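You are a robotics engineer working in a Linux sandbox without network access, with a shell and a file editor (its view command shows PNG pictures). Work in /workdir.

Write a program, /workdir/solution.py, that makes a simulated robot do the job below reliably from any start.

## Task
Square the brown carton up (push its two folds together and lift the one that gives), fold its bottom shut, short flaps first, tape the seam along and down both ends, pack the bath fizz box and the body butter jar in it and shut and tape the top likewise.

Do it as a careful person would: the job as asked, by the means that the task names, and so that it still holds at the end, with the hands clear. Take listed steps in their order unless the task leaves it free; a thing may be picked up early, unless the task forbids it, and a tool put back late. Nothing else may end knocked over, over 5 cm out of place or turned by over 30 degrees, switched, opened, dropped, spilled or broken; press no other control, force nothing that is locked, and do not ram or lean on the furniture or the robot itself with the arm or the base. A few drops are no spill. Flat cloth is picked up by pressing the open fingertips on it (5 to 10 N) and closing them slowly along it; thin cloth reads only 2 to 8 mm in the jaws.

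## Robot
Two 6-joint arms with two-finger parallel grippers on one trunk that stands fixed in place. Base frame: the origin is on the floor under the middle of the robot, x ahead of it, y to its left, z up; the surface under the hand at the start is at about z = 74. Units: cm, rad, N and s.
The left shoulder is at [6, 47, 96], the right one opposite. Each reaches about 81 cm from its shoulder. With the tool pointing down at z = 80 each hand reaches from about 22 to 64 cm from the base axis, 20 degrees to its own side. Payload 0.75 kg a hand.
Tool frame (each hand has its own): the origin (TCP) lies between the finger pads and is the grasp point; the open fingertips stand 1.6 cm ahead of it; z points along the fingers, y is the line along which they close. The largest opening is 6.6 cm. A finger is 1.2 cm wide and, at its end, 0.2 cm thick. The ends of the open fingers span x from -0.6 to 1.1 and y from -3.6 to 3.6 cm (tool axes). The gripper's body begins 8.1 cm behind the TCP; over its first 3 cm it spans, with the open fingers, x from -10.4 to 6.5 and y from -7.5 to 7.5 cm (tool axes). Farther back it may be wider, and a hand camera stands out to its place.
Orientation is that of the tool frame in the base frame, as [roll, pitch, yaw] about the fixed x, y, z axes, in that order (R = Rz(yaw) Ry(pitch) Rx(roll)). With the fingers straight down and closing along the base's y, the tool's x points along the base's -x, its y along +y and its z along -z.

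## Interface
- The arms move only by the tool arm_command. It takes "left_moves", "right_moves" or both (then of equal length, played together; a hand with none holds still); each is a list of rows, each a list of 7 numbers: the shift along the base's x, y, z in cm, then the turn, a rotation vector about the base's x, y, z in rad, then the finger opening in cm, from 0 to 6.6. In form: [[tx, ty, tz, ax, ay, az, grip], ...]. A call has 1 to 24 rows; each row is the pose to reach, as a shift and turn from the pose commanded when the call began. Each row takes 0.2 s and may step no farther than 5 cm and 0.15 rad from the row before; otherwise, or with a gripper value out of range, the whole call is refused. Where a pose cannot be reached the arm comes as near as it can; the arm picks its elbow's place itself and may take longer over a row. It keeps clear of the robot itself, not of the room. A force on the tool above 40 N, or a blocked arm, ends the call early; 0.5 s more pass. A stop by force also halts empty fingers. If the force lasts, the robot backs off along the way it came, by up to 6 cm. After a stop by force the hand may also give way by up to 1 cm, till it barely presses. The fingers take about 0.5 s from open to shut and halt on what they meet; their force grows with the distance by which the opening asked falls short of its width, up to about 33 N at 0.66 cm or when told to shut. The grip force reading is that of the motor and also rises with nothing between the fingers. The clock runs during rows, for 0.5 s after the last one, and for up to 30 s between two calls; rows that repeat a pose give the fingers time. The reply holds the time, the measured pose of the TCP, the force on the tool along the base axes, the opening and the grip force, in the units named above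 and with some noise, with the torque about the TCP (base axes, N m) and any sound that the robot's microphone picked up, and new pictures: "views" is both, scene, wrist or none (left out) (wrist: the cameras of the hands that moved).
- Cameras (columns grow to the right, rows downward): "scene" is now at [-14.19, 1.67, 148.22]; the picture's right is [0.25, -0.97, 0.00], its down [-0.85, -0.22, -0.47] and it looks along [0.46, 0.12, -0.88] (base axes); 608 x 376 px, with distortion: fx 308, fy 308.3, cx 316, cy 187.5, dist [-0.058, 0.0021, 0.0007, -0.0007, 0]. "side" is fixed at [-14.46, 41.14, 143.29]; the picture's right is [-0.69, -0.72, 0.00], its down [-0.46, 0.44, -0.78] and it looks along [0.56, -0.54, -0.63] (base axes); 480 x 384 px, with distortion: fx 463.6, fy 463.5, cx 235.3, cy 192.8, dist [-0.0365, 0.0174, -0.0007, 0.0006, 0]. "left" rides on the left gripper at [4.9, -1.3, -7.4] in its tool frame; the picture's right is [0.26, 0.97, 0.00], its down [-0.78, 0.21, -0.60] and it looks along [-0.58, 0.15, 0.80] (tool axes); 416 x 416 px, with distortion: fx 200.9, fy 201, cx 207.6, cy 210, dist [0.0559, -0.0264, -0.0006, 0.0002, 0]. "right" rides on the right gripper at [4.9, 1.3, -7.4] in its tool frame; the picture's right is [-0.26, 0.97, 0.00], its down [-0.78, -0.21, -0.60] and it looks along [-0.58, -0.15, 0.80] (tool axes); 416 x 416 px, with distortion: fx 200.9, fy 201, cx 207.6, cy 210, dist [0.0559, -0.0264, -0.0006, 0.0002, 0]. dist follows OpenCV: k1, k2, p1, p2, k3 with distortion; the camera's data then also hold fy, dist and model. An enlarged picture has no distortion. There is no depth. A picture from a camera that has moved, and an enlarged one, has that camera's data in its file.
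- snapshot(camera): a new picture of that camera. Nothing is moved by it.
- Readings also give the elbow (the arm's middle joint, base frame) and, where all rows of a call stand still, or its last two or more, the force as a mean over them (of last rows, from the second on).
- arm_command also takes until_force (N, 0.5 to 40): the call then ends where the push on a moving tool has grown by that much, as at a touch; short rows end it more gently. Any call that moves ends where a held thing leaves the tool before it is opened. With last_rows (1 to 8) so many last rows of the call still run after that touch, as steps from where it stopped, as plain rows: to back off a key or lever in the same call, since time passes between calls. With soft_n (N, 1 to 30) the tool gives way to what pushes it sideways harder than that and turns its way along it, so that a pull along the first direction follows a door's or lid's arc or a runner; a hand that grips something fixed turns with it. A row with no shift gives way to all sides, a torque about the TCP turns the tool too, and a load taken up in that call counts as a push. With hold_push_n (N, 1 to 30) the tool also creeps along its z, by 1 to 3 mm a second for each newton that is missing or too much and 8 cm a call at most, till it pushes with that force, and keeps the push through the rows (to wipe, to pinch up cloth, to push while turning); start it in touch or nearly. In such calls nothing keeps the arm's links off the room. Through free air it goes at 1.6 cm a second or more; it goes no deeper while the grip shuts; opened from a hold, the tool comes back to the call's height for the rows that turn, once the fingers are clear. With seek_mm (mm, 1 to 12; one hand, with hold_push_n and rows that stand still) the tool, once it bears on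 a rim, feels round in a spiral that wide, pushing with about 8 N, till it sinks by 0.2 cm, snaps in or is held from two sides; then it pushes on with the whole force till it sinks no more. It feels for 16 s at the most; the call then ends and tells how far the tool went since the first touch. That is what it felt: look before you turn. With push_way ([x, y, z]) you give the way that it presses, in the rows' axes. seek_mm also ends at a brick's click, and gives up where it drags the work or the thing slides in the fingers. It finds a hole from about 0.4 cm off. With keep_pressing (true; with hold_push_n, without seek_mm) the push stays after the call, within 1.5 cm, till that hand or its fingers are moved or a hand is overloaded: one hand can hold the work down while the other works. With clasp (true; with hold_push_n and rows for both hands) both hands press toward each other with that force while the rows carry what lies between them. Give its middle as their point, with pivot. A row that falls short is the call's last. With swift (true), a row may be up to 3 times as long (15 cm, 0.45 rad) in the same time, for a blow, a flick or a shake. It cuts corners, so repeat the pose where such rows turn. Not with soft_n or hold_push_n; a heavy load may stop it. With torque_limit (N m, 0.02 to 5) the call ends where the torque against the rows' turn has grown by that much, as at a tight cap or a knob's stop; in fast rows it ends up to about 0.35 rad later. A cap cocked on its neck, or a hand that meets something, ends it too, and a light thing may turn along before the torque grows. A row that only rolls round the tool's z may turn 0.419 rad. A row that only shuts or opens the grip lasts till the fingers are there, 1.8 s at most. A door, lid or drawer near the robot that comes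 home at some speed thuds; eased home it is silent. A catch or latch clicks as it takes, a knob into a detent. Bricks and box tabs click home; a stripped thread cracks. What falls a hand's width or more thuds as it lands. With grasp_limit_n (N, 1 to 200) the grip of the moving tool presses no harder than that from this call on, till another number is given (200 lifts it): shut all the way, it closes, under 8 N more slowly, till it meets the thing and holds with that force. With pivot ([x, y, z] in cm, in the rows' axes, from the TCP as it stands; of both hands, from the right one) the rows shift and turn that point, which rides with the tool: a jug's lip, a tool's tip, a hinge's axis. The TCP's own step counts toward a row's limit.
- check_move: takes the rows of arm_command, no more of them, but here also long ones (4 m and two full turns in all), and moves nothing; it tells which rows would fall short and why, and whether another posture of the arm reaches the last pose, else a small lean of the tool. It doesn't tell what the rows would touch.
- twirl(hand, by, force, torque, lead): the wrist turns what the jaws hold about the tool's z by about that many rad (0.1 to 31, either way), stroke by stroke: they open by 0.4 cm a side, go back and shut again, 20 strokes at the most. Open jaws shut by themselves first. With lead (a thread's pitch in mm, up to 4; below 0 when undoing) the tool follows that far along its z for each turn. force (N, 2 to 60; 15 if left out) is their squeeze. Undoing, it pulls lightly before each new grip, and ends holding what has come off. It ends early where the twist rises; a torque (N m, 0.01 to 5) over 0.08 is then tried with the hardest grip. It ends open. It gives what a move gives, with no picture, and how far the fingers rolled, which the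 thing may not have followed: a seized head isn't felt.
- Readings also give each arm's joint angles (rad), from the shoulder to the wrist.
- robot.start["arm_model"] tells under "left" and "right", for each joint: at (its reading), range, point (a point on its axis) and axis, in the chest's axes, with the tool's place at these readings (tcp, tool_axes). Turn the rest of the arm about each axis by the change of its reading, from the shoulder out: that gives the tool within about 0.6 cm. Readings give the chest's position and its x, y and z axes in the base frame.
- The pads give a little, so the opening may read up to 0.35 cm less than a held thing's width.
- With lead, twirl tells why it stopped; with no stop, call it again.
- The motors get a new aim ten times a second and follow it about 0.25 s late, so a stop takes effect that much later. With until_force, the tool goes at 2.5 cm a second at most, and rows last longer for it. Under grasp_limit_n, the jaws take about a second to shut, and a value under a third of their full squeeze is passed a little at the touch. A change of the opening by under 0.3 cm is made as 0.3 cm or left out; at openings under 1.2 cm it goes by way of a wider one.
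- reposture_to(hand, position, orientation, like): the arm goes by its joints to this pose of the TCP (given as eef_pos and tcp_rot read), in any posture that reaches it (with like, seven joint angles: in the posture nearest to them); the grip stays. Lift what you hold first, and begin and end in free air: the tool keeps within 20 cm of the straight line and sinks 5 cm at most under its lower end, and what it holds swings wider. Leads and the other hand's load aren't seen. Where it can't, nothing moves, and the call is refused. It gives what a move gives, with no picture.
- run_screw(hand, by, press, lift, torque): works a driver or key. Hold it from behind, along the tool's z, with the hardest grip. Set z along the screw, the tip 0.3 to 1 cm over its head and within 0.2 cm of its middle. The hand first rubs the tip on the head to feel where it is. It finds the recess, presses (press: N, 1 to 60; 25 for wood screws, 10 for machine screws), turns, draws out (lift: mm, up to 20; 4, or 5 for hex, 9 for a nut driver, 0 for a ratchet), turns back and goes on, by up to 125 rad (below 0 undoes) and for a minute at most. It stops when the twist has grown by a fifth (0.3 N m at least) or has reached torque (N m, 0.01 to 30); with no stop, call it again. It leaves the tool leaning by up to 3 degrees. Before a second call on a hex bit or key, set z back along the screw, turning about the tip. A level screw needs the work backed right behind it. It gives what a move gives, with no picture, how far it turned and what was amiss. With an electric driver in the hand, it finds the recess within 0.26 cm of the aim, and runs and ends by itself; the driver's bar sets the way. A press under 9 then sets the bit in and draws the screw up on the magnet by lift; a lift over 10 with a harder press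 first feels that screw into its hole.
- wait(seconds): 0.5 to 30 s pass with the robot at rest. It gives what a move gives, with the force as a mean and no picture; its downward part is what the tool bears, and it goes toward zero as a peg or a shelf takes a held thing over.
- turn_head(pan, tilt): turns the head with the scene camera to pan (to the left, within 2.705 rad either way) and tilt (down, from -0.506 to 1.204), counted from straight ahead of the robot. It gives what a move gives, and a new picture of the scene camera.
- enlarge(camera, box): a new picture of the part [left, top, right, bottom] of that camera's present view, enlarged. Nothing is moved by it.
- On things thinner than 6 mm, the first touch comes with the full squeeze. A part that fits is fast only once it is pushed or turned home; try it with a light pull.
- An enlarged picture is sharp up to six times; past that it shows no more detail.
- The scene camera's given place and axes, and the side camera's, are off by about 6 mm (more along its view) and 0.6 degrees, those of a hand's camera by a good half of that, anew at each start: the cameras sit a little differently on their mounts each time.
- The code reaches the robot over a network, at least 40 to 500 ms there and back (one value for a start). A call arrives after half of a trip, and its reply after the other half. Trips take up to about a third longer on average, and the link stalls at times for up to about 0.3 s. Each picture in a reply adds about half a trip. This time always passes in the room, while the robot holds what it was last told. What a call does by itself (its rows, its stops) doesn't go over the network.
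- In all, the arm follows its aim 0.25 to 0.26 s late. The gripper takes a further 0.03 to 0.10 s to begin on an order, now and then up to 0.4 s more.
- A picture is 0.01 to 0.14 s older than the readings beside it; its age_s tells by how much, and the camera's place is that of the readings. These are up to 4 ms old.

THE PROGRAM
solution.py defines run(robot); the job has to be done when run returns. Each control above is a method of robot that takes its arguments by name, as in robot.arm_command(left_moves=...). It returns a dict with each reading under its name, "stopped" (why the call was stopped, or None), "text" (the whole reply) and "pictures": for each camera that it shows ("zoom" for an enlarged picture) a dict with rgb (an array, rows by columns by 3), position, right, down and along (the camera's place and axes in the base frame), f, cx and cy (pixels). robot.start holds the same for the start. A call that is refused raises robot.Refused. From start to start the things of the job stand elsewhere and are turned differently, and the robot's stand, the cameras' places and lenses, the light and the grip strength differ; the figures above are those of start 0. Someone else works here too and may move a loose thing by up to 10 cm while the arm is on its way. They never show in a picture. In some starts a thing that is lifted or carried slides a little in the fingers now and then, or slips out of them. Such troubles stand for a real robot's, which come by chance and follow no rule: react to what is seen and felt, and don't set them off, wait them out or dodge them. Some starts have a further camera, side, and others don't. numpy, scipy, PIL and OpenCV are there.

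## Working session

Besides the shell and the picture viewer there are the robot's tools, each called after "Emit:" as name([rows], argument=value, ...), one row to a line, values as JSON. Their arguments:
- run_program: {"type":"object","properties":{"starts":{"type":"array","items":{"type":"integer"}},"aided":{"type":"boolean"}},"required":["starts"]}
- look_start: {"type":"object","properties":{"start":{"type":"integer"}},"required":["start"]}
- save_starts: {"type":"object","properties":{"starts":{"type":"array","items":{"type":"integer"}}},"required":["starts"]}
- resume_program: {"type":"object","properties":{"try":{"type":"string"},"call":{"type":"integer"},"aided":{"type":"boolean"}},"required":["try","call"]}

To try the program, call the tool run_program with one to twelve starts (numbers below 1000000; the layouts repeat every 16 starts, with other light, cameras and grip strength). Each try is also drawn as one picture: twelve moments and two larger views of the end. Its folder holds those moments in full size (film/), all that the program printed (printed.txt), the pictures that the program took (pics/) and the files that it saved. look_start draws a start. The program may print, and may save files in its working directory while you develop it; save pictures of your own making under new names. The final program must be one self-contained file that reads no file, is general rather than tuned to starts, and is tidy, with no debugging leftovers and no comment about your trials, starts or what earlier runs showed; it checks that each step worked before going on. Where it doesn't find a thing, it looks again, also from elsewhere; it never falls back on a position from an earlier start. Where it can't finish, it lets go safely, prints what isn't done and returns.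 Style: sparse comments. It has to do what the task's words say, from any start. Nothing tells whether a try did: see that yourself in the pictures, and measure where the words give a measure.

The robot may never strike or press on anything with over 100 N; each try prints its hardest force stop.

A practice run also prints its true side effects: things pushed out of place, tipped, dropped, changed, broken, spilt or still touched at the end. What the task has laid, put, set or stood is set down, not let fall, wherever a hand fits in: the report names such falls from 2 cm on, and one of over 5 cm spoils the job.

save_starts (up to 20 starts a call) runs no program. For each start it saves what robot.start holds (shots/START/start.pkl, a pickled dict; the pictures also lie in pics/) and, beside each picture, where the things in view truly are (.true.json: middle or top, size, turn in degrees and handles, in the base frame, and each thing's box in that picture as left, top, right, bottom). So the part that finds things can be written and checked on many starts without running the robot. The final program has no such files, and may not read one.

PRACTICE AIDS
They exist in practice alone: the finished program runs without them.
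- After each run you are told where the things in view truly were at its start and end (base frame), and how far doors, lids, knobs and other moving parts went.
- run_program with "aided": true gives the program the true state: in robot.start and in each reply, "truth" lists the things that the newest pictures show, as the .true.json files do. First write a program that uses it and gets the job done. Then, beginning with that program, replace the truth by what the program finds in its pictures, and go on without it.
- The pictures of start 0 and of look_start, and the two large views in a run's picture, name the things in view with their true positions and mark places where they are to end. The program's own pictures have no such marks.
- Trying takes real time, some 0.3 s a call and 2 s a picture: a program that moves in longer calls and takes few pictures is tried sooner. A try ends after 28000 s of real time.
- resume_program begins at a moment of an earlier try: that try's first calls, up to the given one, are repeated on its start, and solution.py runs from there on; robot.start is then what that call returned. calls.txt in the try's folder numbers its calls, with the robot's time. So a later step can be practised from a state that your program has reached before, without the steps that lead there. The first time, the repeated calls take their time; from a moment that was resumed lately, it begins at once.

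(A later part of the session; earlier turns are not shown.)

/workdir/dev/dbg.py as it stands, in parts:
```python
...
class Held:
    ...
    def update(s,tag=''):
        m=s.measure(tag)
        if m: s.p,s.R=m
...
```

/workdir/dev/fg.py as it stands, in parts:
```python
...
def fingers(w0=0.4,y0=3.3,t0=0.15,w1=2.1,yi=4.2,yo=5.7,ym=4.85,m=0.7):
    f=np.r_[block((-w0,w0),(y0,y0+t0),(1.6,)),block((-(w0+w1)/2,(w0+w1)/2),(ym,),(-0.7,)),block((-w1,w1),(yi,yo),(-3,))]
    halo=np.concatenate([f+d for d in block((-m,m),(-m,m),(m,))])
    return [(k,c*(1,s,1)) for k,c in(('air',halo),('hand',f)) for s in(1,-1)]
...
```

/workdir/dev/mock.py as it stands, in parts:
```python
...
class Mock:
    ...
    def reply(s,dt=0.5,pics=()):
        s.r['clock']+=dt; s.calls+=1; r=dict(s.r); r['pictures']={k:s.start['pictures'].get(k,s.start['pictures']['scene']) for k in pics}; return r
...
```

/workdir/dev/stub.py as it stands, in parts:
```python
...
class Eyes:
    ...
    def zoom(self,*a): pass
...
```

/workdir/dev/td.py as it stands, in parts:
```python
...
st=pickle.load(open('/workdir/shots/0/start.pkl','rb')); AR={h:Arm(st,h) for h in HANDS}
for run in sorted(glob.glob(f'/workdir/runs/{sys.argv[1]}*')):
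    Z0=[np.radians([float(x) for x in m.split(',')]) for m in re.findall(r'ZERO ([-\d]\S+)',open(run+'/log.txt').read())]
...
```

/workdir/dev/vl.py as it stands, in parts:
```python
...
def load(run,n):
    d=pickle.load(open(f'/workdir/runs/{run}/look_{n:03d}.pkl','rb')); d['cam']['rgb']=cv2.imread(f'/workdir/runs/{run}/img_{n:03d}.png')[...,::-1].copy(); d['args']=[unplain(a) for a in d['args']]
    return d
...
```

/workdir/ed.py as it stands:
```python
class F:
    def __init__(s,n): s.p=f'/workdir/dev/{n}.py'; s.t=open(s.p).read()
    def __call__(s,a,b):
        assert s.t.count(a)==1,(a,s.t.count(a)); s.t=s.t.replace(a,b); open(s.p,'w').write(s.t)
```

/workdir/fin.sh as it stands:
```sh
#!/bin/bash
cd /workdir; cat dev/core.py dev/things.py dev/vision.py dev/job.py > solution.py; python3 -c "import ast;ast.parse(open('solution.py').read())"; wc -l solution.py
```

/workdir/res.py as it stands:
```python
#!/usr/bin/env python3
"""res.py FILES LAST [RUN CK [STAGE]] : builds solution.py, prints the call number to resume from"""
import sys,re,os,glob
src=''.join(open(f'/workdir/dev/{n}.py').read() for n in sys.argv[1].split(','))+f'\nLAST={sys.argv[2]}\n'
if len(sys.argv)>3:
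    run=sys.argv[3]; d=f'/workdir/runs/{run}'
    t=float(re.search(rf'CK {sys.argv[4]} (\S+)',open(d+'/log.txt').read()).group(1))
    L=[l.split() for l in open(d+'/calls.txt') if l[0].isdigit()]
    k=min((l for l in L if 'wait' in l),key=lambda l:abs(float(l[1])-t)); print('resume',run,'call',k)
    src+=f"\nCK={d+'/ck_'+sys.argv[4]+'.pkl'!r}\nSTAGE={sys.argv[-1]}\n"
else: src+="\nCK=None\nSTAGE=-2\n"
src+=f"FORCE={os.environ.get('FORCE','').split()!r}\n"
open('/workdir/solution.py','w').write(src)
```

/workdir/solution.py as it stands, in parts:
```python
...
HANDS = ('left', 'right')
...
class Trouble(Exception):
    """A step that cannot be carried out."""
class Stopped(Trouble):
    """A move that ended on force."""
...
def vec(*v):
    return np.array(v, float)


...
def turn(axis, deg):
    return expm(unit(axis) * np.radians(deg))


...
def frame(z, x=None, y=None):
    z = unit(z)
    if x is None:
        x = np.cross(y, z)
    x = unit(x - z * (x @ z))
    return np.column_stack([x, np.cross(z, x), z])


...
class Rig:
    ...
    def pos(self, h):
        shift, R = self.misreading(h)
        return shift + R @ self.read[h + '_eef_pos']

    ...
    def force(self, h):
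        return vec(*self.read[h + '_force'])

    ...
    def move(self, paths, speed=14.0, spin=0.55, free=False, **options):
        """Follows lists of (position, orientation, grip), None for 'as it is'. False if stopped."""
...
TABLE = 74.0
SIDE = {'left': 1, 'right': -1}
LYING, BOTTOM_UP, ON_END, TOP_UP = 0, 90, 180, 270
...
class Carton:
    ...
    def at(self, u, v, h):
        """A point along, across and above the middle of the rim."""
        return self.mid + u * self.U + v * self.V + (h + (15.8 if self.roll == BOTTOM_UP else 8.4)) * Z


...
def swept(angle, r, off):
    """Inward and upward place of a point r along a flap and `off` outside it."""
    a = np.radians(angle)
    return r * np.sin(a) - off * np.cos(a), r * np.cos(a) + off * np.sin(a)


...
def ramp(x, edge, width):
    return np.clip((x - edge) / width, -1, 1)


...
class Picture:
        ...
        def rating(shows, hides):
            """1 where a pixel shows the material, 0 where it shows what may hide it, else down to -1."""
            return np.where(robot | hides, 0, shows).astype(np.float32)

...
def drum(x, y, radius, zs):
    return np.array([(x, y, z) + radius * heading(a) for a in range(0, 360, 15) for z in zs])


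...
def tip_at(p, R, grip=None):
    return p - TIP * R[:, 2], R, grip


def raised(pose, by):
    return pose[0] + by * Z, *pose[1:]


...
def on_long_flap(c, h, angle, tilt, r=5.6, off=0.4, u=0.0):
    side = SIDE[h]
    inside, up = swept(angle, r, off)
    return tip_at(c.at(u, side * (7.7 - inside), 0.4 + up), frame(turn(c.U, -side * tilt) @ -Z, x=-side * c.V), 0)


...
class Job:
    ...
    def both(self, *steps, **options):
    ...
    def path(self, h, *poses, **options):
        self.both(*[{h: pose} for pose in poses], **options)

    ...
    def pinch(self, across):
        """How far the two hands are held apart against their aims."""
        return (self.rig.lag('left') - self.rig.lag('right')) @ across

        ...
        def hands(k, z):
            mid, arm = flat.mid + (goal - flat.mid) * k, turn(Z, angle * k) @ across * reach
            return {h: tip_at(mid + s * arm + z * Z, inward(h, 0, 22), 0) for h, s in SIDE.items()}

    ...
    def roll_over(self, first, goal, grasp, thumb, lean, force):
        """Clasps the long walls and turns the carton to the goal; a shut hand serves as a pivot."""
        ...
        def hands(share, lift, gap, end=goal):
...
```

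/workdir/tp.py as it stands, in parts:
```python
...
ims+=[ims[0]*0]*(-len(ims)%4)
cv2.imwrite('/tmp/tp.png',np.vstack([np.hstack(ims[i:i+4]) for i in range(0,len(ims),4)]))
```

```bash
cd /workdir && python3 - <<'E'
import sys; sys.path.insert(0,'/workdir')
from ed import F
rep=F('core')
rep('''from contextlib import suppress
''','''"""Squares up a flat carton, tapes its bottom, packs it and tapes its top.

Lengths are in cm, joint angles in radians and other angles in degrees. A pose is (position, axes, finger opening).
"""
from contextlib import suppress
''')
rep('''class Stopped(Trouble):
    """A move that ended on force."""


class Dropped(Trouble):
    """A held thing has left the fingers."""


''','')
rep("        self.cams = dict(robot.start.get('pictures') or {})\n","")
rep("        self.cams.update(reply.get('pictures') or {})\n","")
rep=F('hooks')
rep("'cams':g.cams,","")
rep(" g.cams=d['cams'];","")
rep=F('job')
rep("raise Dropped(","raise Trouble(")
rep("raise Stopped(","raise Trouble(")
rep("""            with suppress(Trouble):
                rig.move({h: [(rig.pos(h), None, grip), (back, None, None)]}, speed=5, grasp_limit_n=12 if loaded and h == 'left' else 200)
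""","""            force = 12 if loaded and h == 'left' else 200
            with suppress(Trouble):
                rig.move({h: [(rig.pos(h), None, grip), (back, None, None)]}, speed=5, grasp_limit_n=force)
""")
rep("""            pinch = self.pinch(across)
            if pinch > force / 10 or pinch > 0.3 and (self.rig.force('left') - self.rig.force('right')) @ across > 2 * force:
""","""            pinch, push = self.pinch(across), (self.rig.force('left') - self.rig.force('right')) @ across / 2
            if pinch > force / 10 or pinch > 0.3 and push > force:
""")
rep("""            self.both(hands(1, lift + 0.6, gap, end), hands(1, lift + 0.6, gap, new), hands(1, lift, gap, new), speed=2.5)
""","""            self.both(hands(1, lift + 0.6, gap, end), hands(1, lift + 0.6, gap, new), hands(1, lift, gap, new),
                      speed=2.5)
""")
rep("""            self.roll_over(BOTTOM_UP, goal, vec(1, 0, 0), 17, {'left': (30, 25, 25, 48), 'right': (-12, -9, 15, 20)}, 20)
""","""            lean = {'left': (30, 25, 25, 48), 'right': (-12, -9, 15, 20)}
            self.roll_over(BOTTOM_UP, goal, grasp=vec(1, 0, 0), thumb=17, lean=lean, force=20)
""")
rep("""        self.roll_over(LYING, goal, vec(-2, 0, 4.3), 90, dict.fromkeys(HANDS, (0, 0, 0, 0)), 17.5)
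""","""        lean = dict.fromkeys(HANDS, (0, 0, 0, 0))
        self.roll_over(LYING, goal, grasp=vec(-2, 0, 4.3), thumb=90, lean=lean, force=17.5)
""")
rep("""            return {h: raised(on_long_flap(c, h, 0, 22, -1.8, -0.6) if out[h] else on_long_flap(c, h, angle, 22, off=-0.6), up)
                    for h in HANDS}
""","""            return {h: raised(in_long_flap(c, h, 0, -1.8) if out[h] else in_long_flap(c, h, angle), up) for h in HANDS}
""")
rep("""def on_long_flap(c, h, angle, tilt, r=5.6, off=0.4, u=0.0):
    side = SIDE[h]
    inside, up = swept(angle, r, off)
    return tip_at(c.at(u, side * (7.7 - inside), 0.4 + up), frame(turn(c.U, -side * tilt) @ -Z, x=-side * c.V), 0)
""","""def in_long_flap(c, h, angle, r=5.6):
    side = SIDE[h]
    inside, up = swept(angle, r, -0.6)
    return tip_at(c.at(0, side * (7.7 - inside), 0.4 + up), frame(turn(c.U, -side * 22) @ -Z, x=-side * c.V), 0)
""")
rep=F('vision')
rep("""        gold = np.minimum(np.minimum(warm, -scarlet), np.maximum(ramp(lit - red / 4, 0.35, 0.08), ramp(lit - red, 0.02, 0.05)))
""","""        yellowish = np.maximum(ramp(lit - red / 4, 0.35, 0.08), ramp(lit - red, 0.02, 0.05))
        gold = np.minimum(np.minimum(warm, -scarlet), yellowish)
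""")
rep('''"""The shares of the model's outline that the picture bears out and denies, and of its fringe that looks alike."""''','''"""The shares of the model that the picture bears out and denies, and of its fringe that looks alike."""''')
rep("""        mask = cv2.morphologyEx(table * (self.rating[material] > 0) * (points[..., 1] > rightmost), cv2.MORPH_CLOSE, kernel)
""","""        mask = table * (self.rating[material] > 0) * (points[..., 1] > rightmost)
        mask = cv2.morphologyEx(mask, cv2.MORPH_CLOSE, kernel)
""")
rep("""         'jar': [('jar', drum(0, 0, 2.8, (-5.4, 0))), ('rim', drum(0, 0, 2.8, (-1.7, 0))), ('jar', drum(0, 0, 2.8, (0,)))]}
""","""         'jar': [(part, drum(0, 0, 2.8, (low, 0))) for part, low in (('jar', -5.4), ('rim', -1.7), ('jar', 0))]}
""")
rep("""            self.last = picture = self.zoom((corners.min(0) + corners.max(0)) / 2, 9 + np.ptp(corners, axis=0).max() / 2.5)
""","""            low, high = corners.min(0), corners.max(0)
            self.last = picture = self.zoom((low + high) / 2, 9 + max(high - low) / 2.5)
""")
E
grep -n "cams" dev/stub.py dev/mock.py | head -3; ./res.py core,things,stub,job,hooks 99 && JIT=2,2,7 python3 dev/mock.py 3 | tail -3; ./fin.sh; awk 'length>120' solution.py; for f in core job vision; do cp dev/$f.py dev/${f}_093.py; done; cp solution.py sol_093.py
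```

```text
calls 489 clock 877
left qmin [ 0.46 -0.24  0.67 -2.36 -1.45 -1.35] qmax [1.38 1.05 2.36 2.68 1.78 2.99]
right qmin [-0.39 -0.6   1.06 -2.83 -1.66 -2.79] qmax [2.   0.84 2.76 2.34 1.79 3.  ]
1743 solution.py
        found = self.find(good_model(name), start, (0.8, 0.8, spin, 0), yaws, (share, 0.2), (name, TABLE + 4, width, -25))
        self.both({h: (goal.mid + spin @ (arm[h].p - c.mid), spin @ arm[h].R, None) for h in hands}, speed=2.5, spin=0.15)
```

```bash
cd /workdir && python3 - <<'E'
import sys; sys.path.insert(0,'/workdir')
from ed import F
rep=F('vision')
rep("""yaws, (share, 0.2), (name, TABLE + 4, width, -25))""","""yaws, (share, 0.2),
                          (name, TABLE + 4, width, -25))""")
rep=F('job')
rep("""for h in hands}, speed=2.5, spin=0.15)""","""for h in hands},
                  speed=2.5, spin=0.15)""")
E
./fin.sh; for f in core job vision; do cp dev/$f.py dev/${f}_093.py; done; cp solution.py sol_093.py
```

```text
1745 solution.py
```

Emit:
run_program(starts=[3008,3009,3010,3011,3012,3013,3014,3015])

```text
start 3008: the program ran to its end; ended at 1046 s after 687 calls; force stops 0; side effects: none; picture: runs/093_start3008/film.png
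truly, at the start (base frame, cm): brown carton middle [34.3, -10.8, 74.2], turned -63.0 degrees; bath fizz box middle [46.1, 22.5, 77.4], turned -85.0 degrees; brown carton inside top [31.0, -12.5, 81.8], turned -63.0 degrees; body butter jar middle [37.0, 22.1, 77.6], turned -88.0 degrees; brown carton left wall middle [33.0, -8.1, 74.8], turned to 2.0 degrees (shut 90.0, open 0.0); brown carton left bottom flap middle [26.0, -11.6, 74.8], turned to 0.0 degrees (shut 90.0, open 0.0); brown carton front bottom flap middle [27.1, -14.5, 74.2], turned to 0.0 degrees (shut 90.0, open 0.0); brown carton left top flap middle [39.9, -4.6, 74.8], turned to 0.0 degrees (shut 90.0, open 0.0); brown carton front top flap middle [41.6, -7.1, 74.2], turned to 0.0 degrees (shut 90.0, open 0.0); brown carton back wall middle [41.1, -24.1, 75.1], turned to 178.0 degrees (shut 90.0, open 0.0); brown carton back bottom flap middle [33.8, -27.8, 75.1], turned to 0.0 degrees (shut 90.0, open 0.0); brown carton back top flap middle [48.4, -20.5, 75.1], turned to 0.0 degrees (shut 90.0, open 0.0); brown carton right wall middle [42.5, -26.8, 74.4], turned to 2.0 degrees (shut 90.0, open 0.0); brown carton right bottom flap middle [35.6, -30.3, 74.4], turned to -0.0 degrees (shut 90.0, open 0.0); brown carton right top flap middle [49.4, -23.3, 74.4], turned to -0.0 degrees (shut 90.0, open 0.0); order board middle [41.3, 22.3, 74.4], turned -88.0 degrees
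truly, at the end (base frame, cm): bath fizz box middle [33.6, -5.9, 77.2], turned -14.0 degrees; brown carton inside top [37.5, -4.6, 74.8], turned -13.0 degrees; body butter jar middle [45.2, -4.4, 77.4], turned -126.0 degrees; red tape gun middle [40.7, -47.5, 76.9], turned 9.0 degrees; brown carton front top flap middle [38.3, -0.8, 82.8], turned to 90.3 degrees (shut 90.0, open 0.0); brown carton left top flap middle [30.5, -3.1, 82.4], turned to 90.0 degrees (shut 90.0, open 0.0); order board middle [41.3, 22.3, 74.4], turned -88.0 degrees; brown carton left wall middle [26.8, -2.2, 78.5], turned to 91.7 degrees (shut 90.0, open 0.0); brown carton back top flap middle [36.2, -8.2, 82.8], turned to 90.2 degrees (shut 90.0, open 0.0); brown carton right top flap middle [44.0, -5.9, 82.4], turned to 90.0 degrees (shut 90.0, open 0.0); brown carton left bottom flap middle [30.5, -3.1, 74.5], turned to 89.7 degrees (shut 90.0, open 0.0); brown carton front bottom flap middle [38.3, -0.8, 74.2], turned to 90.0 degrees (shut 90.0, open 0.0); brown carton back wall middle [35.3, -12.0, 78.5], turned to 88.3 degrees (shut 90.0, open 0.0); brown carton right wall middle [47.7, -6.9, 78.5], turned to 91.7 degrees (shut 90.0, open 0.0); brown carton back bottom flap middle [36.2, -8.2, 74.2], turned to 90.0 degrees (shut 90.0, open 0.0)
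truly, parts that move: brown carton left wall turns from 90 (shut) to 0 (open) degrees: 2 at the start, 2 to 135 on the way, 91.7 at the end; brown carton left bottom flap turns from 90 (shut) to 0 (open) degrees: 0 at the start, 0 to 105.6 on the way, 89.7 at the end; brown carton front bottom flap turns from 90 (shut) to 0 (open) degrees: 0 at the start, -101.7 to 90.3 on the way, 90 at the end; brown carton left top flap turns from 90 (shut) to 0 (open) degrees: 0 at the start, 0 to 109.7 on the way, 90 at the end; brown carton front top flap turns from 90 (shut) to 0 (open) degrees: 0 at the start, -99.6 to 90.3 on the way, 90.3 at the end; brown carton back wall turns from 90 (shut) to 0 (open) degrees: 178 at the start, 45 to 178 on the way, 88.3 at the end; brown carton back bottom flap turns from 90 (shut) to 0 (open) degrees: 0 at the start, -98.7 to 90.8 on the way, 90 at the end; brown carton back top flap turns from 90 (shut) to 0 (open) degrees: 0 at the start, -98 to 91 on the way, 90.2 at the end
The carton is packed and taped.

start 3009: the program ran to its end; ended at 976 s after 510 calls; force stops 0; side effects: none; picture: runs/093_start3009/film.png
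truly, at the start (base frame, cm): brown carton middle [36.9, 3.9, 74.2], turned 2.0 degrees; bath fizz box middle [46.8, 29.2, 77.4], turned -102.0 degrees; brown carton inside top [37.0, 0.2, 81.8], turned 2.0 degrees; body butter jar middle [38.0, 31.6, 77.6], turned -105.0 degrees; order board middle [42.1, 30.5, 74.4], turned -105.0 degrees; brown carton left bottom flap middle [34.1, -3.9, 74.8], turned to 0.0 degrees (shut 90.0, open 0.0); brown carton left wall middle [33.9, 3.8, 74.8], turned to 2.0 degrees (shut 90.0, open 0.0); brown carton front bottom flap middle [37.2, -4.2, 74.2], turned to 0.0 degrees (shut 90.0, open 0.0); brown carton left top flap middle [33.7, 11.6, 74.8], turned to 0.0 degrees (shut 90.0, open 0.0); brown carton front top flap middle [36.7, 12.0, 74.2], turned to 0.0 degrees (shut 90.0, open 0.0); brown carton back bottom flap middle [52.1, -3.7, 75.1], turned to 0.0 degrees (shut 90.0, open 0.0); brown carton back top flap middle [51.6, 12.5, 75.1], turned to 0.0 degrees (shut 90.0, open 0.0); brown carton back wall middle [51.9, 4.4, 75.1], turned to 178.0 degrees (shut 90.0, open 0.0); brown carton right top flap middle [54.7, 12.2, 74.4], turned to -0.0 degrees (shut 90.0, open 0.0)
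truly, at the end (base frame, cm): bath fizz box middle [34.3, -5.6, 77.2], turned -18.0 degrees; brown carton inside top [37.9, -4.6, 74.8], turned -17.0 degrees; body butter jar middle [45.3, -5.0, 77.4], turned -156.0 degrees; brown carton left top flap middle [31.2, -2.6, 82.4], turned to 90.0 degrees (shut 90.0, open 0.0); brown carton front top flap middle [39.1, -1.0, 82.8], turned to 90.3 degrees (shut 90.0, open 0.0); red tape gun middle [40.8, -38.1, 76.9], turned 7.0 degrees; brown carton left wall middle [27.6, -1.4, 78.5], turned to 91.0 degrees (shut 90.0, open 0.0); order board middle [42.1, 30.5, 74.4], turned -105.0 degrees; brown carton back top flap middle [36.5, -8.3, 82.8], turned to 90.2 degrees (shut 90.0, open 0.0); brown carton right top flap middle [44.4, -6.6, 82.4], turned to 90.0 degrees (shut 90.0, open 0.0); brown carton left bottom flap middle [31.2, -2.6, 74.5], turned to 89.7 degrees (shut 90.0, open 0.0); brown carton front bottom flap middle [39.1, -1.0, 74.2], turned to 90.0 degrees (shut 90.0, open 0.0); brown carton back wall middle [35.4, -11.9, 78.5], turned to 89.0 degrees (shut 90.0, open 0.0); brown carton back bottom flap middle [36.5, -8.3, 74.2], turned to 90.0 degrees (shut 90.0, open 0.0)
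truly, parts that move: brown carton left bottom flap turns from 90 (shut) to 0 (open) degrees: 0 at the start, 0 to 105.4 on the way, 89.7 at the end; brown carton left wall turns from 90 (shut) to 0 (open) degrees: 2 at the start, 2 to 135 on the way, 91 at the end; brown carton front bottom flap turns from 90 (shut) to 0 (open) degrees: 0 at the start, -97.4 to 90.3 on the way, 90 at the end; brown carton left top flap turns from 90 (shut) to 0 (open) degrees: 0 at the start, 0 to 107.6 on the way, 90 at the end; brown carton front top flap turns from 90 (shut) to 0 (open) degrees: 0 at the start, -99.9 to 90.3 on the way, 90.3 at the end; brown carton back bottom flap turns from 90 (shut) to 0 (open) degrees: 0 at the start, -98.1 to 91 on the way, 90 at the end; brown carton back top flap turns from 90 (shut) to 0 (open) degrees: 0 at the start, -98.9 to 91.1 on the way, 90.2 at the end; brown carton back wall turns from 90 (shut) to 0 (open) degrees: 178 at the start, 45 to 178 on the way, 89 at the end
The carton is packed and taped.

start 3010: the program ran to its end; ended at 843 s after 495 calls; force stops 0; side effects: none; picture: runs/093_start3010/film.png
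truly, at the start (base frame, cm): brown carton middle [33.7, -7.3, 74.2], turned -97.0 degrees; bath fizz box middle [45.5, 19.2, 77.4], turned -84.0 degrees; brown carton inside top [30.0, -6.8, 81.8], turned -97.0 degrees; body butter jar middle [36.4, 18.8, 77.6], turned -87.0 degrees; brown carton left wall middle [34.1, -4.3, 74.8], turned to 2.0 degrees (shut 90.0, open 0.0); order board middle [40.7, 19.0, 74.4], turned -87.0 degrees; brown carton back wall middle [31.8, -22.2, 75.1], turned to 178.0 degrees (shut 90.0, open 0.0); brown carton left top flap middle [41.7, -5.3, 74.8], turned to 0.0 degrees (shut 90.0, open 0.0); brown carton left bottom flap middle [26.4, -3.3, 74.8], turned to 0.0 degrees (shut 90.0, open 0.0); brown carton front top flap middle [41.8, -8.3, 74.2], turned to 0.0 degrees (shut 90.0, open 0.0); brown carton front bottom flap middle [25.6, -6.3, 74.2], turned to 0.0 degrees (shut 90.0, open 0.0); brown carton back top flap middle [39.9, -23.2, 75.1], turned to 0.0 degrees (shut 90.0, open 0.0); brown carton back bottom flap middle [23.8, -21.1, 75.1], turned to 0.0 degrees (shut 90.0, open 0.0); carton leaflet middle [72.0, -5.1, 87.3], turned -105.0 degrees; red tape gun middle [41.0, -48.0, 76.9], turned 10.0 degrees
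truly, at the end (base frame, cm): bath fizz box middle [33.9, -6.1, 77.2], turned -17.0 degrees; brown carton inside top [37.7, -5.0, 74.8], turned -15.0 degrees; body butter jar middle [45.1, -5.6, 77.4], turned -121.0 degrees; red tape gun middle [40.1, -48.5, 76.9], turned 10.0 degrees; brown carton front top flap middle [38.7, -1.3, 82.8], turned to 90.3 degrees (shut 90.0, open 0.0); brown carton left top flap middle [30.7, -3.3, 82.4], turned to 90.0 degrees (shut 90.0, open 0.0); order board middle [40.7, 19.0, 74.4], turned -87.0 degrees; brown carton left wall middle [27.1, -2.2, 78.5], turned to 92.2 degrees (shut 90.0, open 0.0); brown carton back top flap middle [36.1, -8.6, 82.8], turned to 90.3 degrees (shut 90.0, open 0.0); brown carton right top flap middle [44.1, -6.5, 82.4], turned to 90.0 degrees (shut 90.0, open 0.0); brown carton left bottom flap middle [30.7, -3.3, 74.5], turned to 89.7 degrees (shut 90.0, open 0.0); brown carton front bottom flap middle [38.7, -1.3, 74.2], turned to 90.0 degrees (shut 90.0, open 0.0); brown carton back wall middle [35.2, -12.3, 78.5], turned to 87.8 degrees (shut 90.0, open 0.0); brown carton back bottom flap middle [36.1, -8.6, 74.2], turned to 90.0 degrees (shut 90.0, open 0.0); brown carton right wall middle [47.7, -7.7, 78.5], turned to 92.2 degrees (shut 90.0, open 0.0)
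truly, parts that move: brown carton left wall turns from 90 (shut) to 0 (open) degrees: 2 at the start, 2 to 135 on the way, 92.2 at the end; brown carton back wall turns from 90 (shut) to 0 (open) degrees: 178 at the start, 45 to 178 on the way, 87.8 at the end; brown carton left top flap turns from 90 (shut) to 0 (open) degrees: 0 at the start, 0 to 109.4 on the way, 90 at the end; brown carton left bottom flap turns from 90 (shut) to 0 (open) degrees: 0 at the start, 0 to 102 on the way, 89.7 at the end; brown carton front top flap turns from 90 (shut) to 0 (open) degrees: 0 at the start, -98.6 to 90.3 on the way, 90.3 at the end; brown carton front bottom flap turns from 90 (shut) to 0 (open) degrees: 0 at the start, -97.2 to 90.3 on the way, 90 at the end; brown carton back top flap turns from 90 (shut) to 0 (open) degrees: 0 at the start, -97.5 to 90.6 on the way, 90.3 at the end; brown carton back bottom flap turns from 90 (shut) to 0 (open) degrees: 0 at the start, -97.6 to 90.5 on the way, 90 at the end
The carton is packed and taped.

start 3011: the program ran to its end; ended at 934 s after 531 calls; force stops 0; side effects: none; picture: runs/093_start3011/film.png
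truly, at the start (base frame, cm): brown carton middle [36.4, -13.0, 74.2], turned -90.0 degrees; bath fizz box middle [44.8, 18.5, 77.4], turned -87.0 degrees; brown carton inside top [32.7, -13.0, 81.8], turned -90.0 degrees; body butter jar middle [35.7, 18.5, 77.6], turned -90.0 degrees; brown carton left wall middle [36.4, -10.0, 74.8], turned to 2.0 degrees (shut 90.0, open 0.0); brown carton left bottom flap middle [28.7, -10.0, 74.8], turned to 0.0 degrees (shut 90.0, open 0.0); brown carton front bottom flap middle [28.3, -13.0, 74.2], turned to 0.0 degrees (shut 90.0, open 0.0); order board middle [40.0, 18.5, 74.4], turned -90.0 degrees; brown carton left top flap middle [44.2, -10.0, 74.8], turned to 0.0 degrees (shut 90.0, open 0.0); brown carton front top flap middle [44.6, -13.0, 74.2], turned to 0.0 degrees (shut 90.0, open 0.0); brown carton back wall middle [36.4, -28.0, 75.1], turned to 178.0 degrees (shut 90.0, open 0.0); brown carton back bottom flap middle [28.3, -28.0, 75.1], turned to 0.0 degrees (shut 90.0, open 0.0); brown carton back top flap middle [44.6, -28.0, 75.1], turned to 0.0 degrees (shut 90.0, open 0.0); red tape gun middle [41.0, -48.0, 76.9], turned 10.0 degrees
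truly, at the end (base frame, cm): brown carton middle [39.8, 2.5, 78.5], turned -14.0 degrees; bath fizz box middle [33.9, -6.5, 77.2], turned -14.0 degrees; brown carton inside top [38.0, -4.9, 74.8], turned -14.0 degrees; body butter jar middle [45.7, -5.0, 77.4], turned -117.0 degrees; red tape gun middle [40.7, -47.9, 76.9], turned 8.0 degrees; brown carton left top flap middle [31.2, -3.3, 82.4], turned to 89.7 degrees (shut 90.0, open 0.0); brown carton front top flap middle [38.9, -1.2, 82.8], turned to 90.0 degrees (shut 90.0, open 0.0); order board middle [40.0, 18.5, 74.4], turned -90.0 degrees; brown carton left wall middle [27.5, -2.4, 78.5], turned to 90.8 degrees (shut 90.0, open 0.0); brown carton back top flap middle [36.8, -8.6, 82.8], turned to 89.7 degrees (shut 90.0, open 0.0); brown carton right top flap middle [44.6, -6.5, 82.4], turned to 89.7 degrees (shut 90.0, open 0.0); brown carton left bottom flap middle [31.2, -3.3, 74.5], turned to 89.7 degrees (shut 90.0, open 0.0); brown carton front bottom flap middle [38.9, -1.2, 74.2], turned to 90.0 degrees (shut 90.0, open 0.0); brown carton back wall middle [35.9, -12.3, 78.5], turned to 89.2 degrees (shut 90.0, open 0.0)
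truly, parts that move: brown carton left wall turns from 90 (shut) to 0 (open) degrees: 2 at the start, 2 to 135 on the way, 90.8 at the end; brown carton left bottom flap turns from 90 (shut) to 0 (open) degrees: 0 at the start, 0 to 104.6 on the way, 89.7 at the end; brown carton front bottom flap turns from 90 (shut) to 0 (open) degrees: 0 at the start, -93.8 to 90.3 on the way, 90 at the end; brown carton left top flap turns from 90 (shut) to 0 (open) degrees: 0 at the start, -1.3 to 103.6 on the way, 89.7 at the end; brown carton front top flap turns from 90 (shut) to 0 (open) degrees: 0 at the start, -93.2 to 90.3 on the way, 90 at the end; brown carton back wall turns from 90 (shut) to 0 (open) degrees: 178 at the start, 45 to 178 on the way, 89.2 at the end; brown carton back bottom flap turns from 90 (shut) to 0 (open) degrees: 0 at the start, -98.6 to 90.6 on the way, 90 at the end; brown carton back top flap turns from 90 (shut) to 0 (open) degrees: 0 at the start, -99.1 to 90.7 on the way, 89.7 at the end
The carton is packed and taped.

start 3012: the program ran to its end; ended at 772 s after 482 calls; force stops 0; side effects: none; picture: runs/093_start3012/film.png
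truly, at the start (base frame, cm): brown carton middle [31.4, -13.0, 74.2], turned -90.0 degrees; bath fizz box middle [39.8, 18.5, 77.4], turned -87.0 degrees; brown carton inside top [27.7, -13.0, 81.8], turned -90.0 degrees; body butter jar middle [30.7, 18.5, 77.6], turned -90.0 degrees; brown carton front top flap middle [39.6, -13.0, 74.2], turned to 0.0 degrees (shut 90.0, open 0.0); brown carton left top flap middle [39.2, -10.0, 74.8], turned to 0.0 degrees (shut 90.0, open 0.0); brown carton back top flap middle [39.6, -28.0, 75.1], turned to 0.0 degrees (shut 90.0, open 0.0); brown carton left wall middle [31.4, -10.0, 74.8], turned to 2.0 degrees (shut 90.0, open 0.0); brown carton back wall middle [31.4, -28.0, 75.1], turned to 178.0 degrees (shut 90.0, open 0.0); brown carton left bottom flap middle [23.7, -10.0, 74.8], turned to 0.0 degrees (shut 90.0, open 0.0); brown carton front bottom flap middle [23.3, -13.0, 74.2], turned to 0.0 degrees (shut 90.0, open 0.0); brown carton back bottom flap middle [23.3, -28.0, 75.1], turned to 0.0 degrees (shut 90.0, open 0.0); order board middle [35.0, 18.5, 74.4], turned -90.0 degrees; red tape gun middle [36.0, -48.0, 76.9], turned 10.0 degrees; carton leaflet middle [72.0, -15.0, 87.3], turned -90.0 degrees
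truly, at the end (base frame, cm): brown carton middle [37.9, 3.1, 78.5], turned -12.0 degrees; bath fizz box middle [32.6, -6.1, 77.2], turned -12.0 degrees; brown carton inside top [36.3, -4.4, 74.8], turned -12.0 degrees; body butter jar middle [43.9, -4.2, 77.4], turned -113.0 degrees; red tape gun middle [35.7, -47.8, 76.9], turned 10.0 degrees; brown carton front top flap middle [37.1, -0.6, 82.8], turned to 90.3 degrees (shut 90.0, open 0.0); order board middle [35.0, 18.5, 74.4], turned -90.0 degrees; brown carton left top flap middle [29.7, -2.9, 82.4], turned to 90.0 degrees (shut 90.0, open 0.0); brown carton left wall middle [26.0, -2.2, 78.5], turned to 89.3 degrees (shut 90.0, open 0.0); brown carton back top flap middle [35.7, -8.2, 82.8], turned to 90.2 degrees (shut 90.0, open 0.0); brown carton right top flap middle [43.1, -5.9, 82.4], turned to 90.0 degrees (shut 90.0, open 0.0); brown carton left bottom flap middle [29.7, -2.9, 74.5], turned to 89.7 degrees (shut 90.0, open 0.0); brown carton front bottom flap middle [37.1, -0.6, 74.2], turned to 90.0 degrees (shut 90.0, open 0.0); brown carton back wall middle [34.9, -12.0, 78.5], turned to 90.7 degrees (shut 90.0, open 0.0); brown carton right wall middle [46.8, -6.7, 78.5], turned to 89.3 degrees (shut 90.0, open 0.0); brown carton back bottom flap middle [35.7, -8.2, 74.2], turned to 90.0 degrees (shut 90.0, open 0.0)
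truly, parts that move: brown carton front top flap turns from 90 (shut) to 0 (open) degrees: 0 at the start, -94.7 to 90.3 on the way, 90.3 at the end; brown carton left top flap turns from 90 (shut) to 0 (open) degrees: 0 at the start, -1.3 to 102.7 on the way, 90 at the end; brown carton back top flap turns from 90 (shut) to 0 (open) degrees: 0 at the start, -98.1 to 90.7 on the way, 90.2 at the end; brown carton left wall turns from 90 (shut) to 0 (open) degrees: 2 at the start, 2 to 135 on the way, 89.3 at the end; brown carton back wall turns from 90 (shut) to 0 (open) degrees: 178 at the start, 45 to 178 on the way, 90.7 at the end; brown carton left bottom flap turns from 90 (shut) to 0 (open) degrees: 0 at the start, 0 to 103.6 on the way, 89.7 at the end; brown carton front bottom flap turns from 90 (shut) to 0 (open) degrees: 0 at the start, -92 to 90.3 on the way, 90 at the end; brown carton back bottom flap turns from 90 (shut) to 0 (open) degrees: 0 at the start, -100.4 to 90.5 on the way, 90 at the end
The carton is packed and taped.

start 3013: the program ran to its end; ended at 746 s after 471 calls; force stops 0; side effects: none; picture: runs/093_start3013/film.png
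truly, at the start (base frame, cm): brown carton middle [33.0, -5.4, 74.2], turned -64.0 degrees; bath fizz box middle [45.1, 26.4, 77.4], turned -84.0 degrees; brown carton inside top [29.6, -7.0, 81.8], turned -64.0 degrees; body butter jar middle [36.0, 26.0, 77.6], turned -87.0 degrees; brown carton back wall middle [39.5, -18.8, 75.1], turned to 178.0 degrees (shut 90.0, open 0.0); brown carton back bottom flap middle [32.2, -22.4, 75.1], turned to 0.0 degrees (shut 90.0, open 0.0); brown carton front bottom flap middle [25.7, -8.9, 74.2], turned to 0.0 degrees (shut 90.0, open 0.0); brown carton left wall middle [31.7, -2.6, 74.8], turned to 2.0 degrees (shut 90.0, open 0.0); brown carton left bottom flap middle [24.7, -6.0, 74.8], turned to 0.0 degrees (shut 90.0, open 0.0); brown carton back top flap middle [46.8, -15.3, 75.1], turned to 0.0 degrees (shut 90.0, open 0.0); order board middle [40.3, 26.2, 74.4], turned -87.0 degrees; brown carton front top flap middle [40.3, -1.8, 74.2], turned to 0.0 degrees (shut 90.0, open 0.0); brown carton left top flap middle [38.6, 0.7, 74.8], turned to 0.0 degrees (shut 90.0, open 0.0); red tape gun middle [41.0, -43.0, 76.9], turned 10.0 degrees; carton leaflet middle [70.6, -1.3, 87.3], turned -108.0 degrees
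truly, at the end (base frame, cm): brown carton middle [39.8, 2.4, 78.5], turned -12.0 degrees; bath fizz box middle [34.9, -6.8, 77.2], turned -12.0 degrees; brown carton inside top [38.1, -5.1, 74.8], turned -12.0 degrees; body butter jar middle [46.0, -4.9, 77.4], turned -126.0 degrees; red tape gun middle [41.0, -42.9, 76.9], turned 10.0 degrees; brown carton front top flap middle [38.9, -1.4, 82.8], turned to 90.3 degrees (shut 90.0, open 0.0); brown carton left top flap middle [31.4, -3.7, 82.4], turned to 90.0 degrees (shut 90.0, open 0.0); order board middle [40.3, 26.2, 74.4], turned -87.0 degrees; brown carton left wall middle [27.7, -2.9, 78.5], turned to 89.5 degrees (shut 90.0, open 0.0); brown carton back top flap middle [37.4, -8.9, 82.8], turned to 90.2 degrees (shut 90.0, open 0.0); brown carton right top flap middle [44.9, -6.7, 82.4], turned to 90.0 degrees (shut 90.0, open 0.0); brown carton left bottom flap middle [31.4, -3.7, 74.5], turned to 89.7 degrees (shut 90.0, open 0.0); brown carton front bottom flap middle [38.9, -1.4, 74.2], turned to 90.0 degrees (shut 90.0, open 0.0); brown carton back wall middle [36.5, -12.7, 78.5], turned to 90.5 degrees (shut 90.0, open 0.0)
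truly, parts that move: brown carton back wall turns from 90 (shut) to 0 (open) degrees: 178 at the start, 45 to 178 on the way, 90.5 at the end; brown carton back bottom flap turns from 90 (shut) to 0 (open) degrees: 0 at the start, -98.3 to 90.9 on the way, 90 at the end; brown carton front bottom flap turns from 90 (shut) to 0 (open) degrees: 0 at the start, -97.7 to 90.3 on the way, 90 at the end; brown carton left wall turns from 90 (shut) to 0 (open) degrees: 2 at the start, 2 to 135 on the way, 89.5 at the end; brown carton left bottom flap turns from 90 (shut) to 0 (open) degrees: 0 at the start, 0 to 105.7 on the way, 89.7 at the end; brown carton back top flap turns from 90 (shut) to 0 (open) degrees: 0 at the start, -99.3 to 90.5 on the way, 90.2 at the end; brown carton front top flap turns from 90 (shut) to 0 (open) degrees: 0 at the start, -97.4 to 90.3 on the way, 90.3 at the end; brown carton left top flap turns from 90 (shut) to 0 (open) degrees: 0 at the start, 0 to 104.5 on the way, 90 at the end
The carton is packed and taped.

start 3014: the program ran to its end; ended at 850 s after 537 calls; force stops 0; side effects: none; picture: runs/093_start3014/film.png
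truly, at the start (base frame, cm): brown carton middle [36.5, -12.6, 74.2], turned -96.0 degrees; bath fizz box middle [35.8, 11.2, 77.4], turned -168.0 degrees; brown carton inside top [32.8, -12.2, 81.8], turned -96.0 degrees; body butter jar middle [34.3, 20.2, 77.6], turned -171.0 degrees; brown carton left wall middle [36.8, -9.6, 74.8], turned to 2.0 degrees (shut 90.0, open 0.0); brown carton left top flap middle [44.5, -10.5, 74.8], turned to 0.0 degrees (shut 90.0, open 0.0); brown carton front top flap middle [44.6, -13.5, 74.2], turned to 0.0 degrees (shut 90.0, open 0.0); brown carton back wall middle [34.8, -27.5, 75.1], turned to 178.0 degrees (shut 90.0, open 0.0); brown carton left bottom flap middle [29.1, -8.8, 74.8], turned to 0.0 degrees (shut 90.0, open 0.0); brown carton front bottom flap middle [28.4, -11.7, 74.2], turned to 0.0 degrees (shut 90.0, open 0.0); order board middle [35.0, 15.9, 74.4], turned -171.0 degrees; brown carton back top flap middle [42.9, -28.4, 75.1], turned to 0.0 degrees (shut 90.0, open 0.0); brown carton back bottom flap middle [26.7, -26.6, 75.1], turned to 0.0 degrees (shut 90.0, open 0.0); carton leaflet middle [69.9, -20.0, 87.3], turned -110.0 degrees
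truly, at the end (base frame, cm): brown carton middle [38.3, 3.5, 78.5], turned -13.0 degrees; bath fizz box middle [33.2, -3.3, 77.2], turned 169.0 degrees; brown carton inside top [36.5, -4.0, 74.8], turned -13.0 degrees; body butter jar middle [44.1, -3.7, 77.4], turned 161.0 degrees; brown carton front top flap middle [37.4, -0.2, 82.8], turned to 90.3 degrees (shut 90.0, open 0.0); brown carton left top flap middle [29.7, -2.4, 82.4], turned to 90.0 degrees (shut 90.0, open 0.0); red tape gun middle [40.8, -58.4, 76.9], turned 10.0 degrees; order board middle [34.9, 16.1, 74.4], turned -172.0 degrees; brown carton left wall middle [26.0, -1.5, 78.5], turned to 90.7 degrees (shut 90.0, open 0.0); brown carton back top flap middle [35.4, -7.7, 82.8], turned to 90.2 degrees (shut 90.0, open 0.0); brown carton right top flap middle [43.1, -5.5, 82.4], turned to 90.0 degrees (shut 90.0, open 0.0); brown carton left bottom flap middle [29.7, -2.4, 74.6], turned to 89.7 degrees (shut 90.0, open 0.0); brown carton front bottom flap middle [37.4, -0.2, 74.2], turned to 89.7 degrees (shut 90.0, open 0.0); brown carton back wall middle [34.5, -11.4, 78.6], turned to 89.3 degrees (shut 90.0, open 0.0); brown carton right wall middle [46.8, -6.4, 78.5], turned to 90.7 degrees (shut 90.0, open 0.0); brown carton back bottom flap middle [35.4, -7.7, 74.2], turned to 89.7 degrees (shut 90.0, open 0.0)
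truly, parts that move: brown carton left wall turns from 90 (shut) to 0 (open) degrees: 2 at the start, 2 to 135 on the way, 90.7 at the end; brown carton left top flap turns from 90 (shut) to 0 (open) degrees: 0 at the start, -1.5 to 107.3 on the way, 90 at the end; brown carton front top flap turns from 90 (shut) to 0 (open) degrees: 0 at the start, -96.6 to 90.3 on the way, 90.3 at the end; brown carton back wall turns from 90 (shut) to 0 (open) degrees: 178 at the start, 45 to 178 on the way, 89.3 at the end; brown carton left bottom flap turns from 90 (shut) to 0 (open) degrees: 0 at the start, 0 to 102.5 on the way, 89.7 at the end; brown carton front bottom flap turns from 90 (shut) to 0 (open) degrees: 0 at the start, -100.3 to 90.3 on the way, 89.7 at the end; brown carton back top flap turns from 90 (shut) to 0 (open) degrees: 0 at the start, -102.5 to 91 on the way, 90.2 at the end; brown carton back bottom flap turns from 90 (shut) to 0 (open) degrees: 0 at the start, -94.6 to 90.9 on the way, 89.7 at the end
The carton is packed and taped.

start 3015: the program ran to its end; ended at 799 s after 484 calls; force stops 0; side effects: none; picture: runs/093_start3015/film.png
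truly, at the start (base frame, cm): brown carton middle [36.2, 8.2, 74.2], turned -105.0 degrees; bath fizz box middle [46.1, 31.9, 77.4], turned -83.0 degrees; brown carton inside top [32.6, 9.1, 81.8], turned -105.0 degrees; body butter jar middle [37.0, 31.3, 77.6], turned -86.0 degrees; brown carton back wall middle [32.4, -6.3, 75.1], turned to 178.0 degrees (shut 90.0, open 0.0); brown carton back top flap middle [40.3, -8.4, 75.1], turned to 0.0 degrees (shut 90.0, open 0.0); brown carton back bottom flap middle [24.5, -4.3, 75.1], turned to 0.0 degrees (shut 90.0, open 0.0); order board middle [41.3, 31.6, 74.4], turned -86.0 degrees; brown carton front top flap middle [44.0, 6.1, 74.2], turned to 0.0 degrees (shut 90.0, open 0.0); brown carton left wall middle [36.9, 11.1, 74.8], turned to 2.0 degrees (shut 90.0, open 0.0); brown carton left top flap middle [44.4, 9.2, 74.8], turned to 0.0 degrees (shut 90.0, open 0.0); brown carton front bottom flap middle [28.3, 10.2, 74.2], turned to 0.0 degrees (shut 90.0, open 0.0); brown carton left bottom flap middle [29.4, 13.0, 74.8], turned to 0.0 degrees (shut 90.0, open 0.0); carton leaflet middle [69.9, 0.7, 87.3], turned -85.0 degrees; red tape gun middle [41.0, -38.0, 76.9], turned 10.0 degrees
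truly, at the end (base frame, cm): brown carton middle [39.9, 3.2, 78.5], turned -13.0 degrees; bath fizz box middle [34.0, -5.7, 77.2], turned -15.0 degrees; brown carton inside top [38.2, -4.3, 74.8], turned -13.0 degrees; body butter jar middle [45.7, -4.4, 77.4], turned -134.0 degrees; brown carton front top flap middle [39.1, -0.5, 82.8], turned to 90.3 degrees (shut 90.0, open 0.0); brown carton left top flap middle [31.2, -2.8, 82.4], turned to 90.0 degrees (shut 90.0, open 0.0); red tape gun middle [40.8, -38.1, 76.9], turned 9.0 degrees; brown carton left wall middle [27.6, -1.8, 78.5], turned to 91.8 degrees (shut 90.0, open 0.0); order board middle [41.3, 31.6, 74.4], turned -86.0 degrees; brown carton back top flap middle [36.9, -7.9, 82.8], turned to 90.2 degrees (shut 90.0, open 0.0); brown carton right top flap middle [44.7, -5.6, 82.4], turned to 90.0 degrees (shut 90.0, open 0.0); brown carton left bottom flap middle [31.2, -2.8, 74.5], turned to 89.7 degrees (shut 90.0, open 0.0); brown carton front bottom flap middle [39.1, -0.5, 74.2], turned to 90.0 degrees (shut 90.0, open 0.0); brown carton back wall middle [36.0, -11.6, 78.5], turned to 88.2 degrees (shut 90.0, open 0.0); brown carton right wall middle [48.4, -6.6, 78.5], turned to 91.8 degrees (shut 90.0, open 0.0); brown carton back bottom flap middle [36.9, -7.9, 74.2], turned to 90.0 degrees (shut 90.0, open 0.0)
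truly, parts that move: brown carton back wall turns from 90 (shut) to 0 (open) degrees: 178 at the start, 45 to 178 on the way, 88.2 at the end; brown carton back top flap turns from 90 (shut) to 0 (open) degrees: 0 at the start, -97 to 90.8 on the way, 90.2 at the end; brown carton back bottom flap turns from 90 (shut) to 0 (open) degrees: 0 at the start, -96.3 to 90.7 on the way, 90 at the end; brown carton front top flap turns from 90 (shut) to 0 (open) degrees: 0 at the start, -98.8 to 90.3 on the way, 90.3 at the end; brown carton left wall turns from 90 (shut) to 0 (open) degrees: 2 at the start, 2 to 135 on the way, 91.8 at the end; brown carton left top flap turns from 90 (shut) to 0 (open) degrees: 0 at the start, 0 to 105.5 on the way, 90 at the end; brown carton front bottom flap turns from 90 (shut) to 0 (open) degrees: 0 at the start, -98.3 to 90.3 on the way, 90 at the end; brown carton left bottom flap turns from 90 (shut) to 0 (open) degrees: 0 at the start, 0 to 106.9 on the way, 89.7 at the end
The carton is packed and taped.
```

```bash
cd /workdir; ls runs/093_start3011 runs/093_start3011/film; ls runs/093_start3011/pics | tail -8; python3 -c "
import cv2; a=cv2.imread('runs/093_start3011/film.png'); print(a.shape)"
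```

```text
runs/093_start3011:
calls.txt
film
film.png
pics
printed.txt
solution.py

runs/093_start3011/film:
00_0s.png
01_24s.png
02_62s.png
03_88s.png
04_125s.png
05_202s.png
06_323s.png
07_451s.png
08_589s.png
09_689s.png
10_809s.png
11_934s.png
567_zoom.json
567_zoom.png
568_zoom.json
568_zoom.png
569_zoom.json
569_zoom.png
580_zoom.json
580_zoom.png
(1000, 1280, 3)
```

View /workdir/runs/093_start3011/film.png

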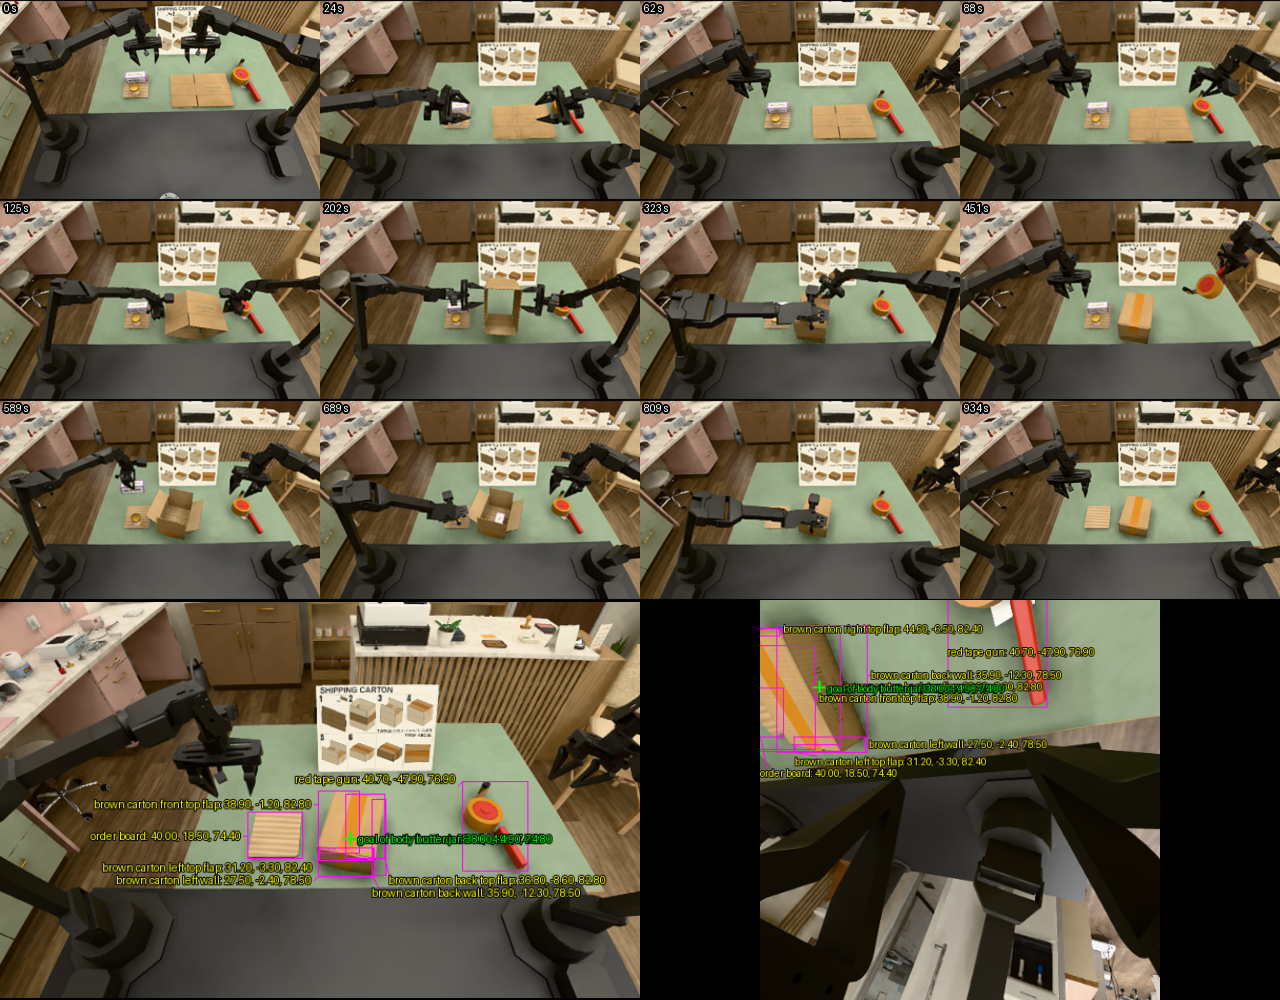

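```bash
cd /workdir && cat > tq.py <<'E'
#!/usr/bin/env python3
"""tq.py PREFIX : for clean runs, the pictures of the tape checks (third of three zooms, the first of which shows the gun)"""
import sys,glob,json,cv2,numpy as np,os
ims=[]
for r in sorted(glob.glob(f'/workdir/runs/{sys.argv[1]}*')):
    Z=sorted(int(os.path.basename(f)[:-9]) for f in glob.glob(r+'/pics/*_zoom.png')); n=0
    J={k:json.load(open(f'{r}/pics/{k:03d}_zoom.json')) for k in Z}
    def mid(k):
        j=J[k]; return (304-j['cx'])/j['f'],(188-j['cy'])/j.get('fy',j['f'])
    for k in Z:
        if k-1 in J and k-2 in J and k+1 not in J and k>200 and mid(k-2)[0]-mid(k)[0]>0.15:
            a=cv2.resize(cv2.imread(f'{r}/pics/{k:03d}_zoom.png'),(330,330),interpolation=cv2.INTER_AREA)[60:300,85:245].copy()
            cv2.putText(a,r.split('start')[1],(2,12),0,0.45,(0,0,255),1); ims.append(a); n+=1
    print(r.split('/')[-1],n,end='; ')
while len(ims)%8: ims.append(0*ims[0])
cv2.imwrite('/tmp/tp.png',np.vstack([np.hstack(ims[i:i+8]) for i in range(0,len(ims),8)]))
E
chmod +x tq.py; cat runs/093_start3011/pics/569_zoom.json | tr -d ' \n' | cut -c1-400; echo; ./tq.py 093
```

```text
{"position":[-12.49,0.01,149.94],"right":[0.0011,-1.0,0.0],"down":[-0.7517,-0.0008,-0.6595],"along":[0.6595,0.0008,-0.7517],"f":770.5,"cx":258.0,"cy":114.1,"age_s":0.05}

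093_start3008 3; 093_start3009 3; 093_start3010 3; 093_start3011 4; 093_start3012 3; 093_start3013 3; 093_start3014 2; 093_start3015 3; 
```

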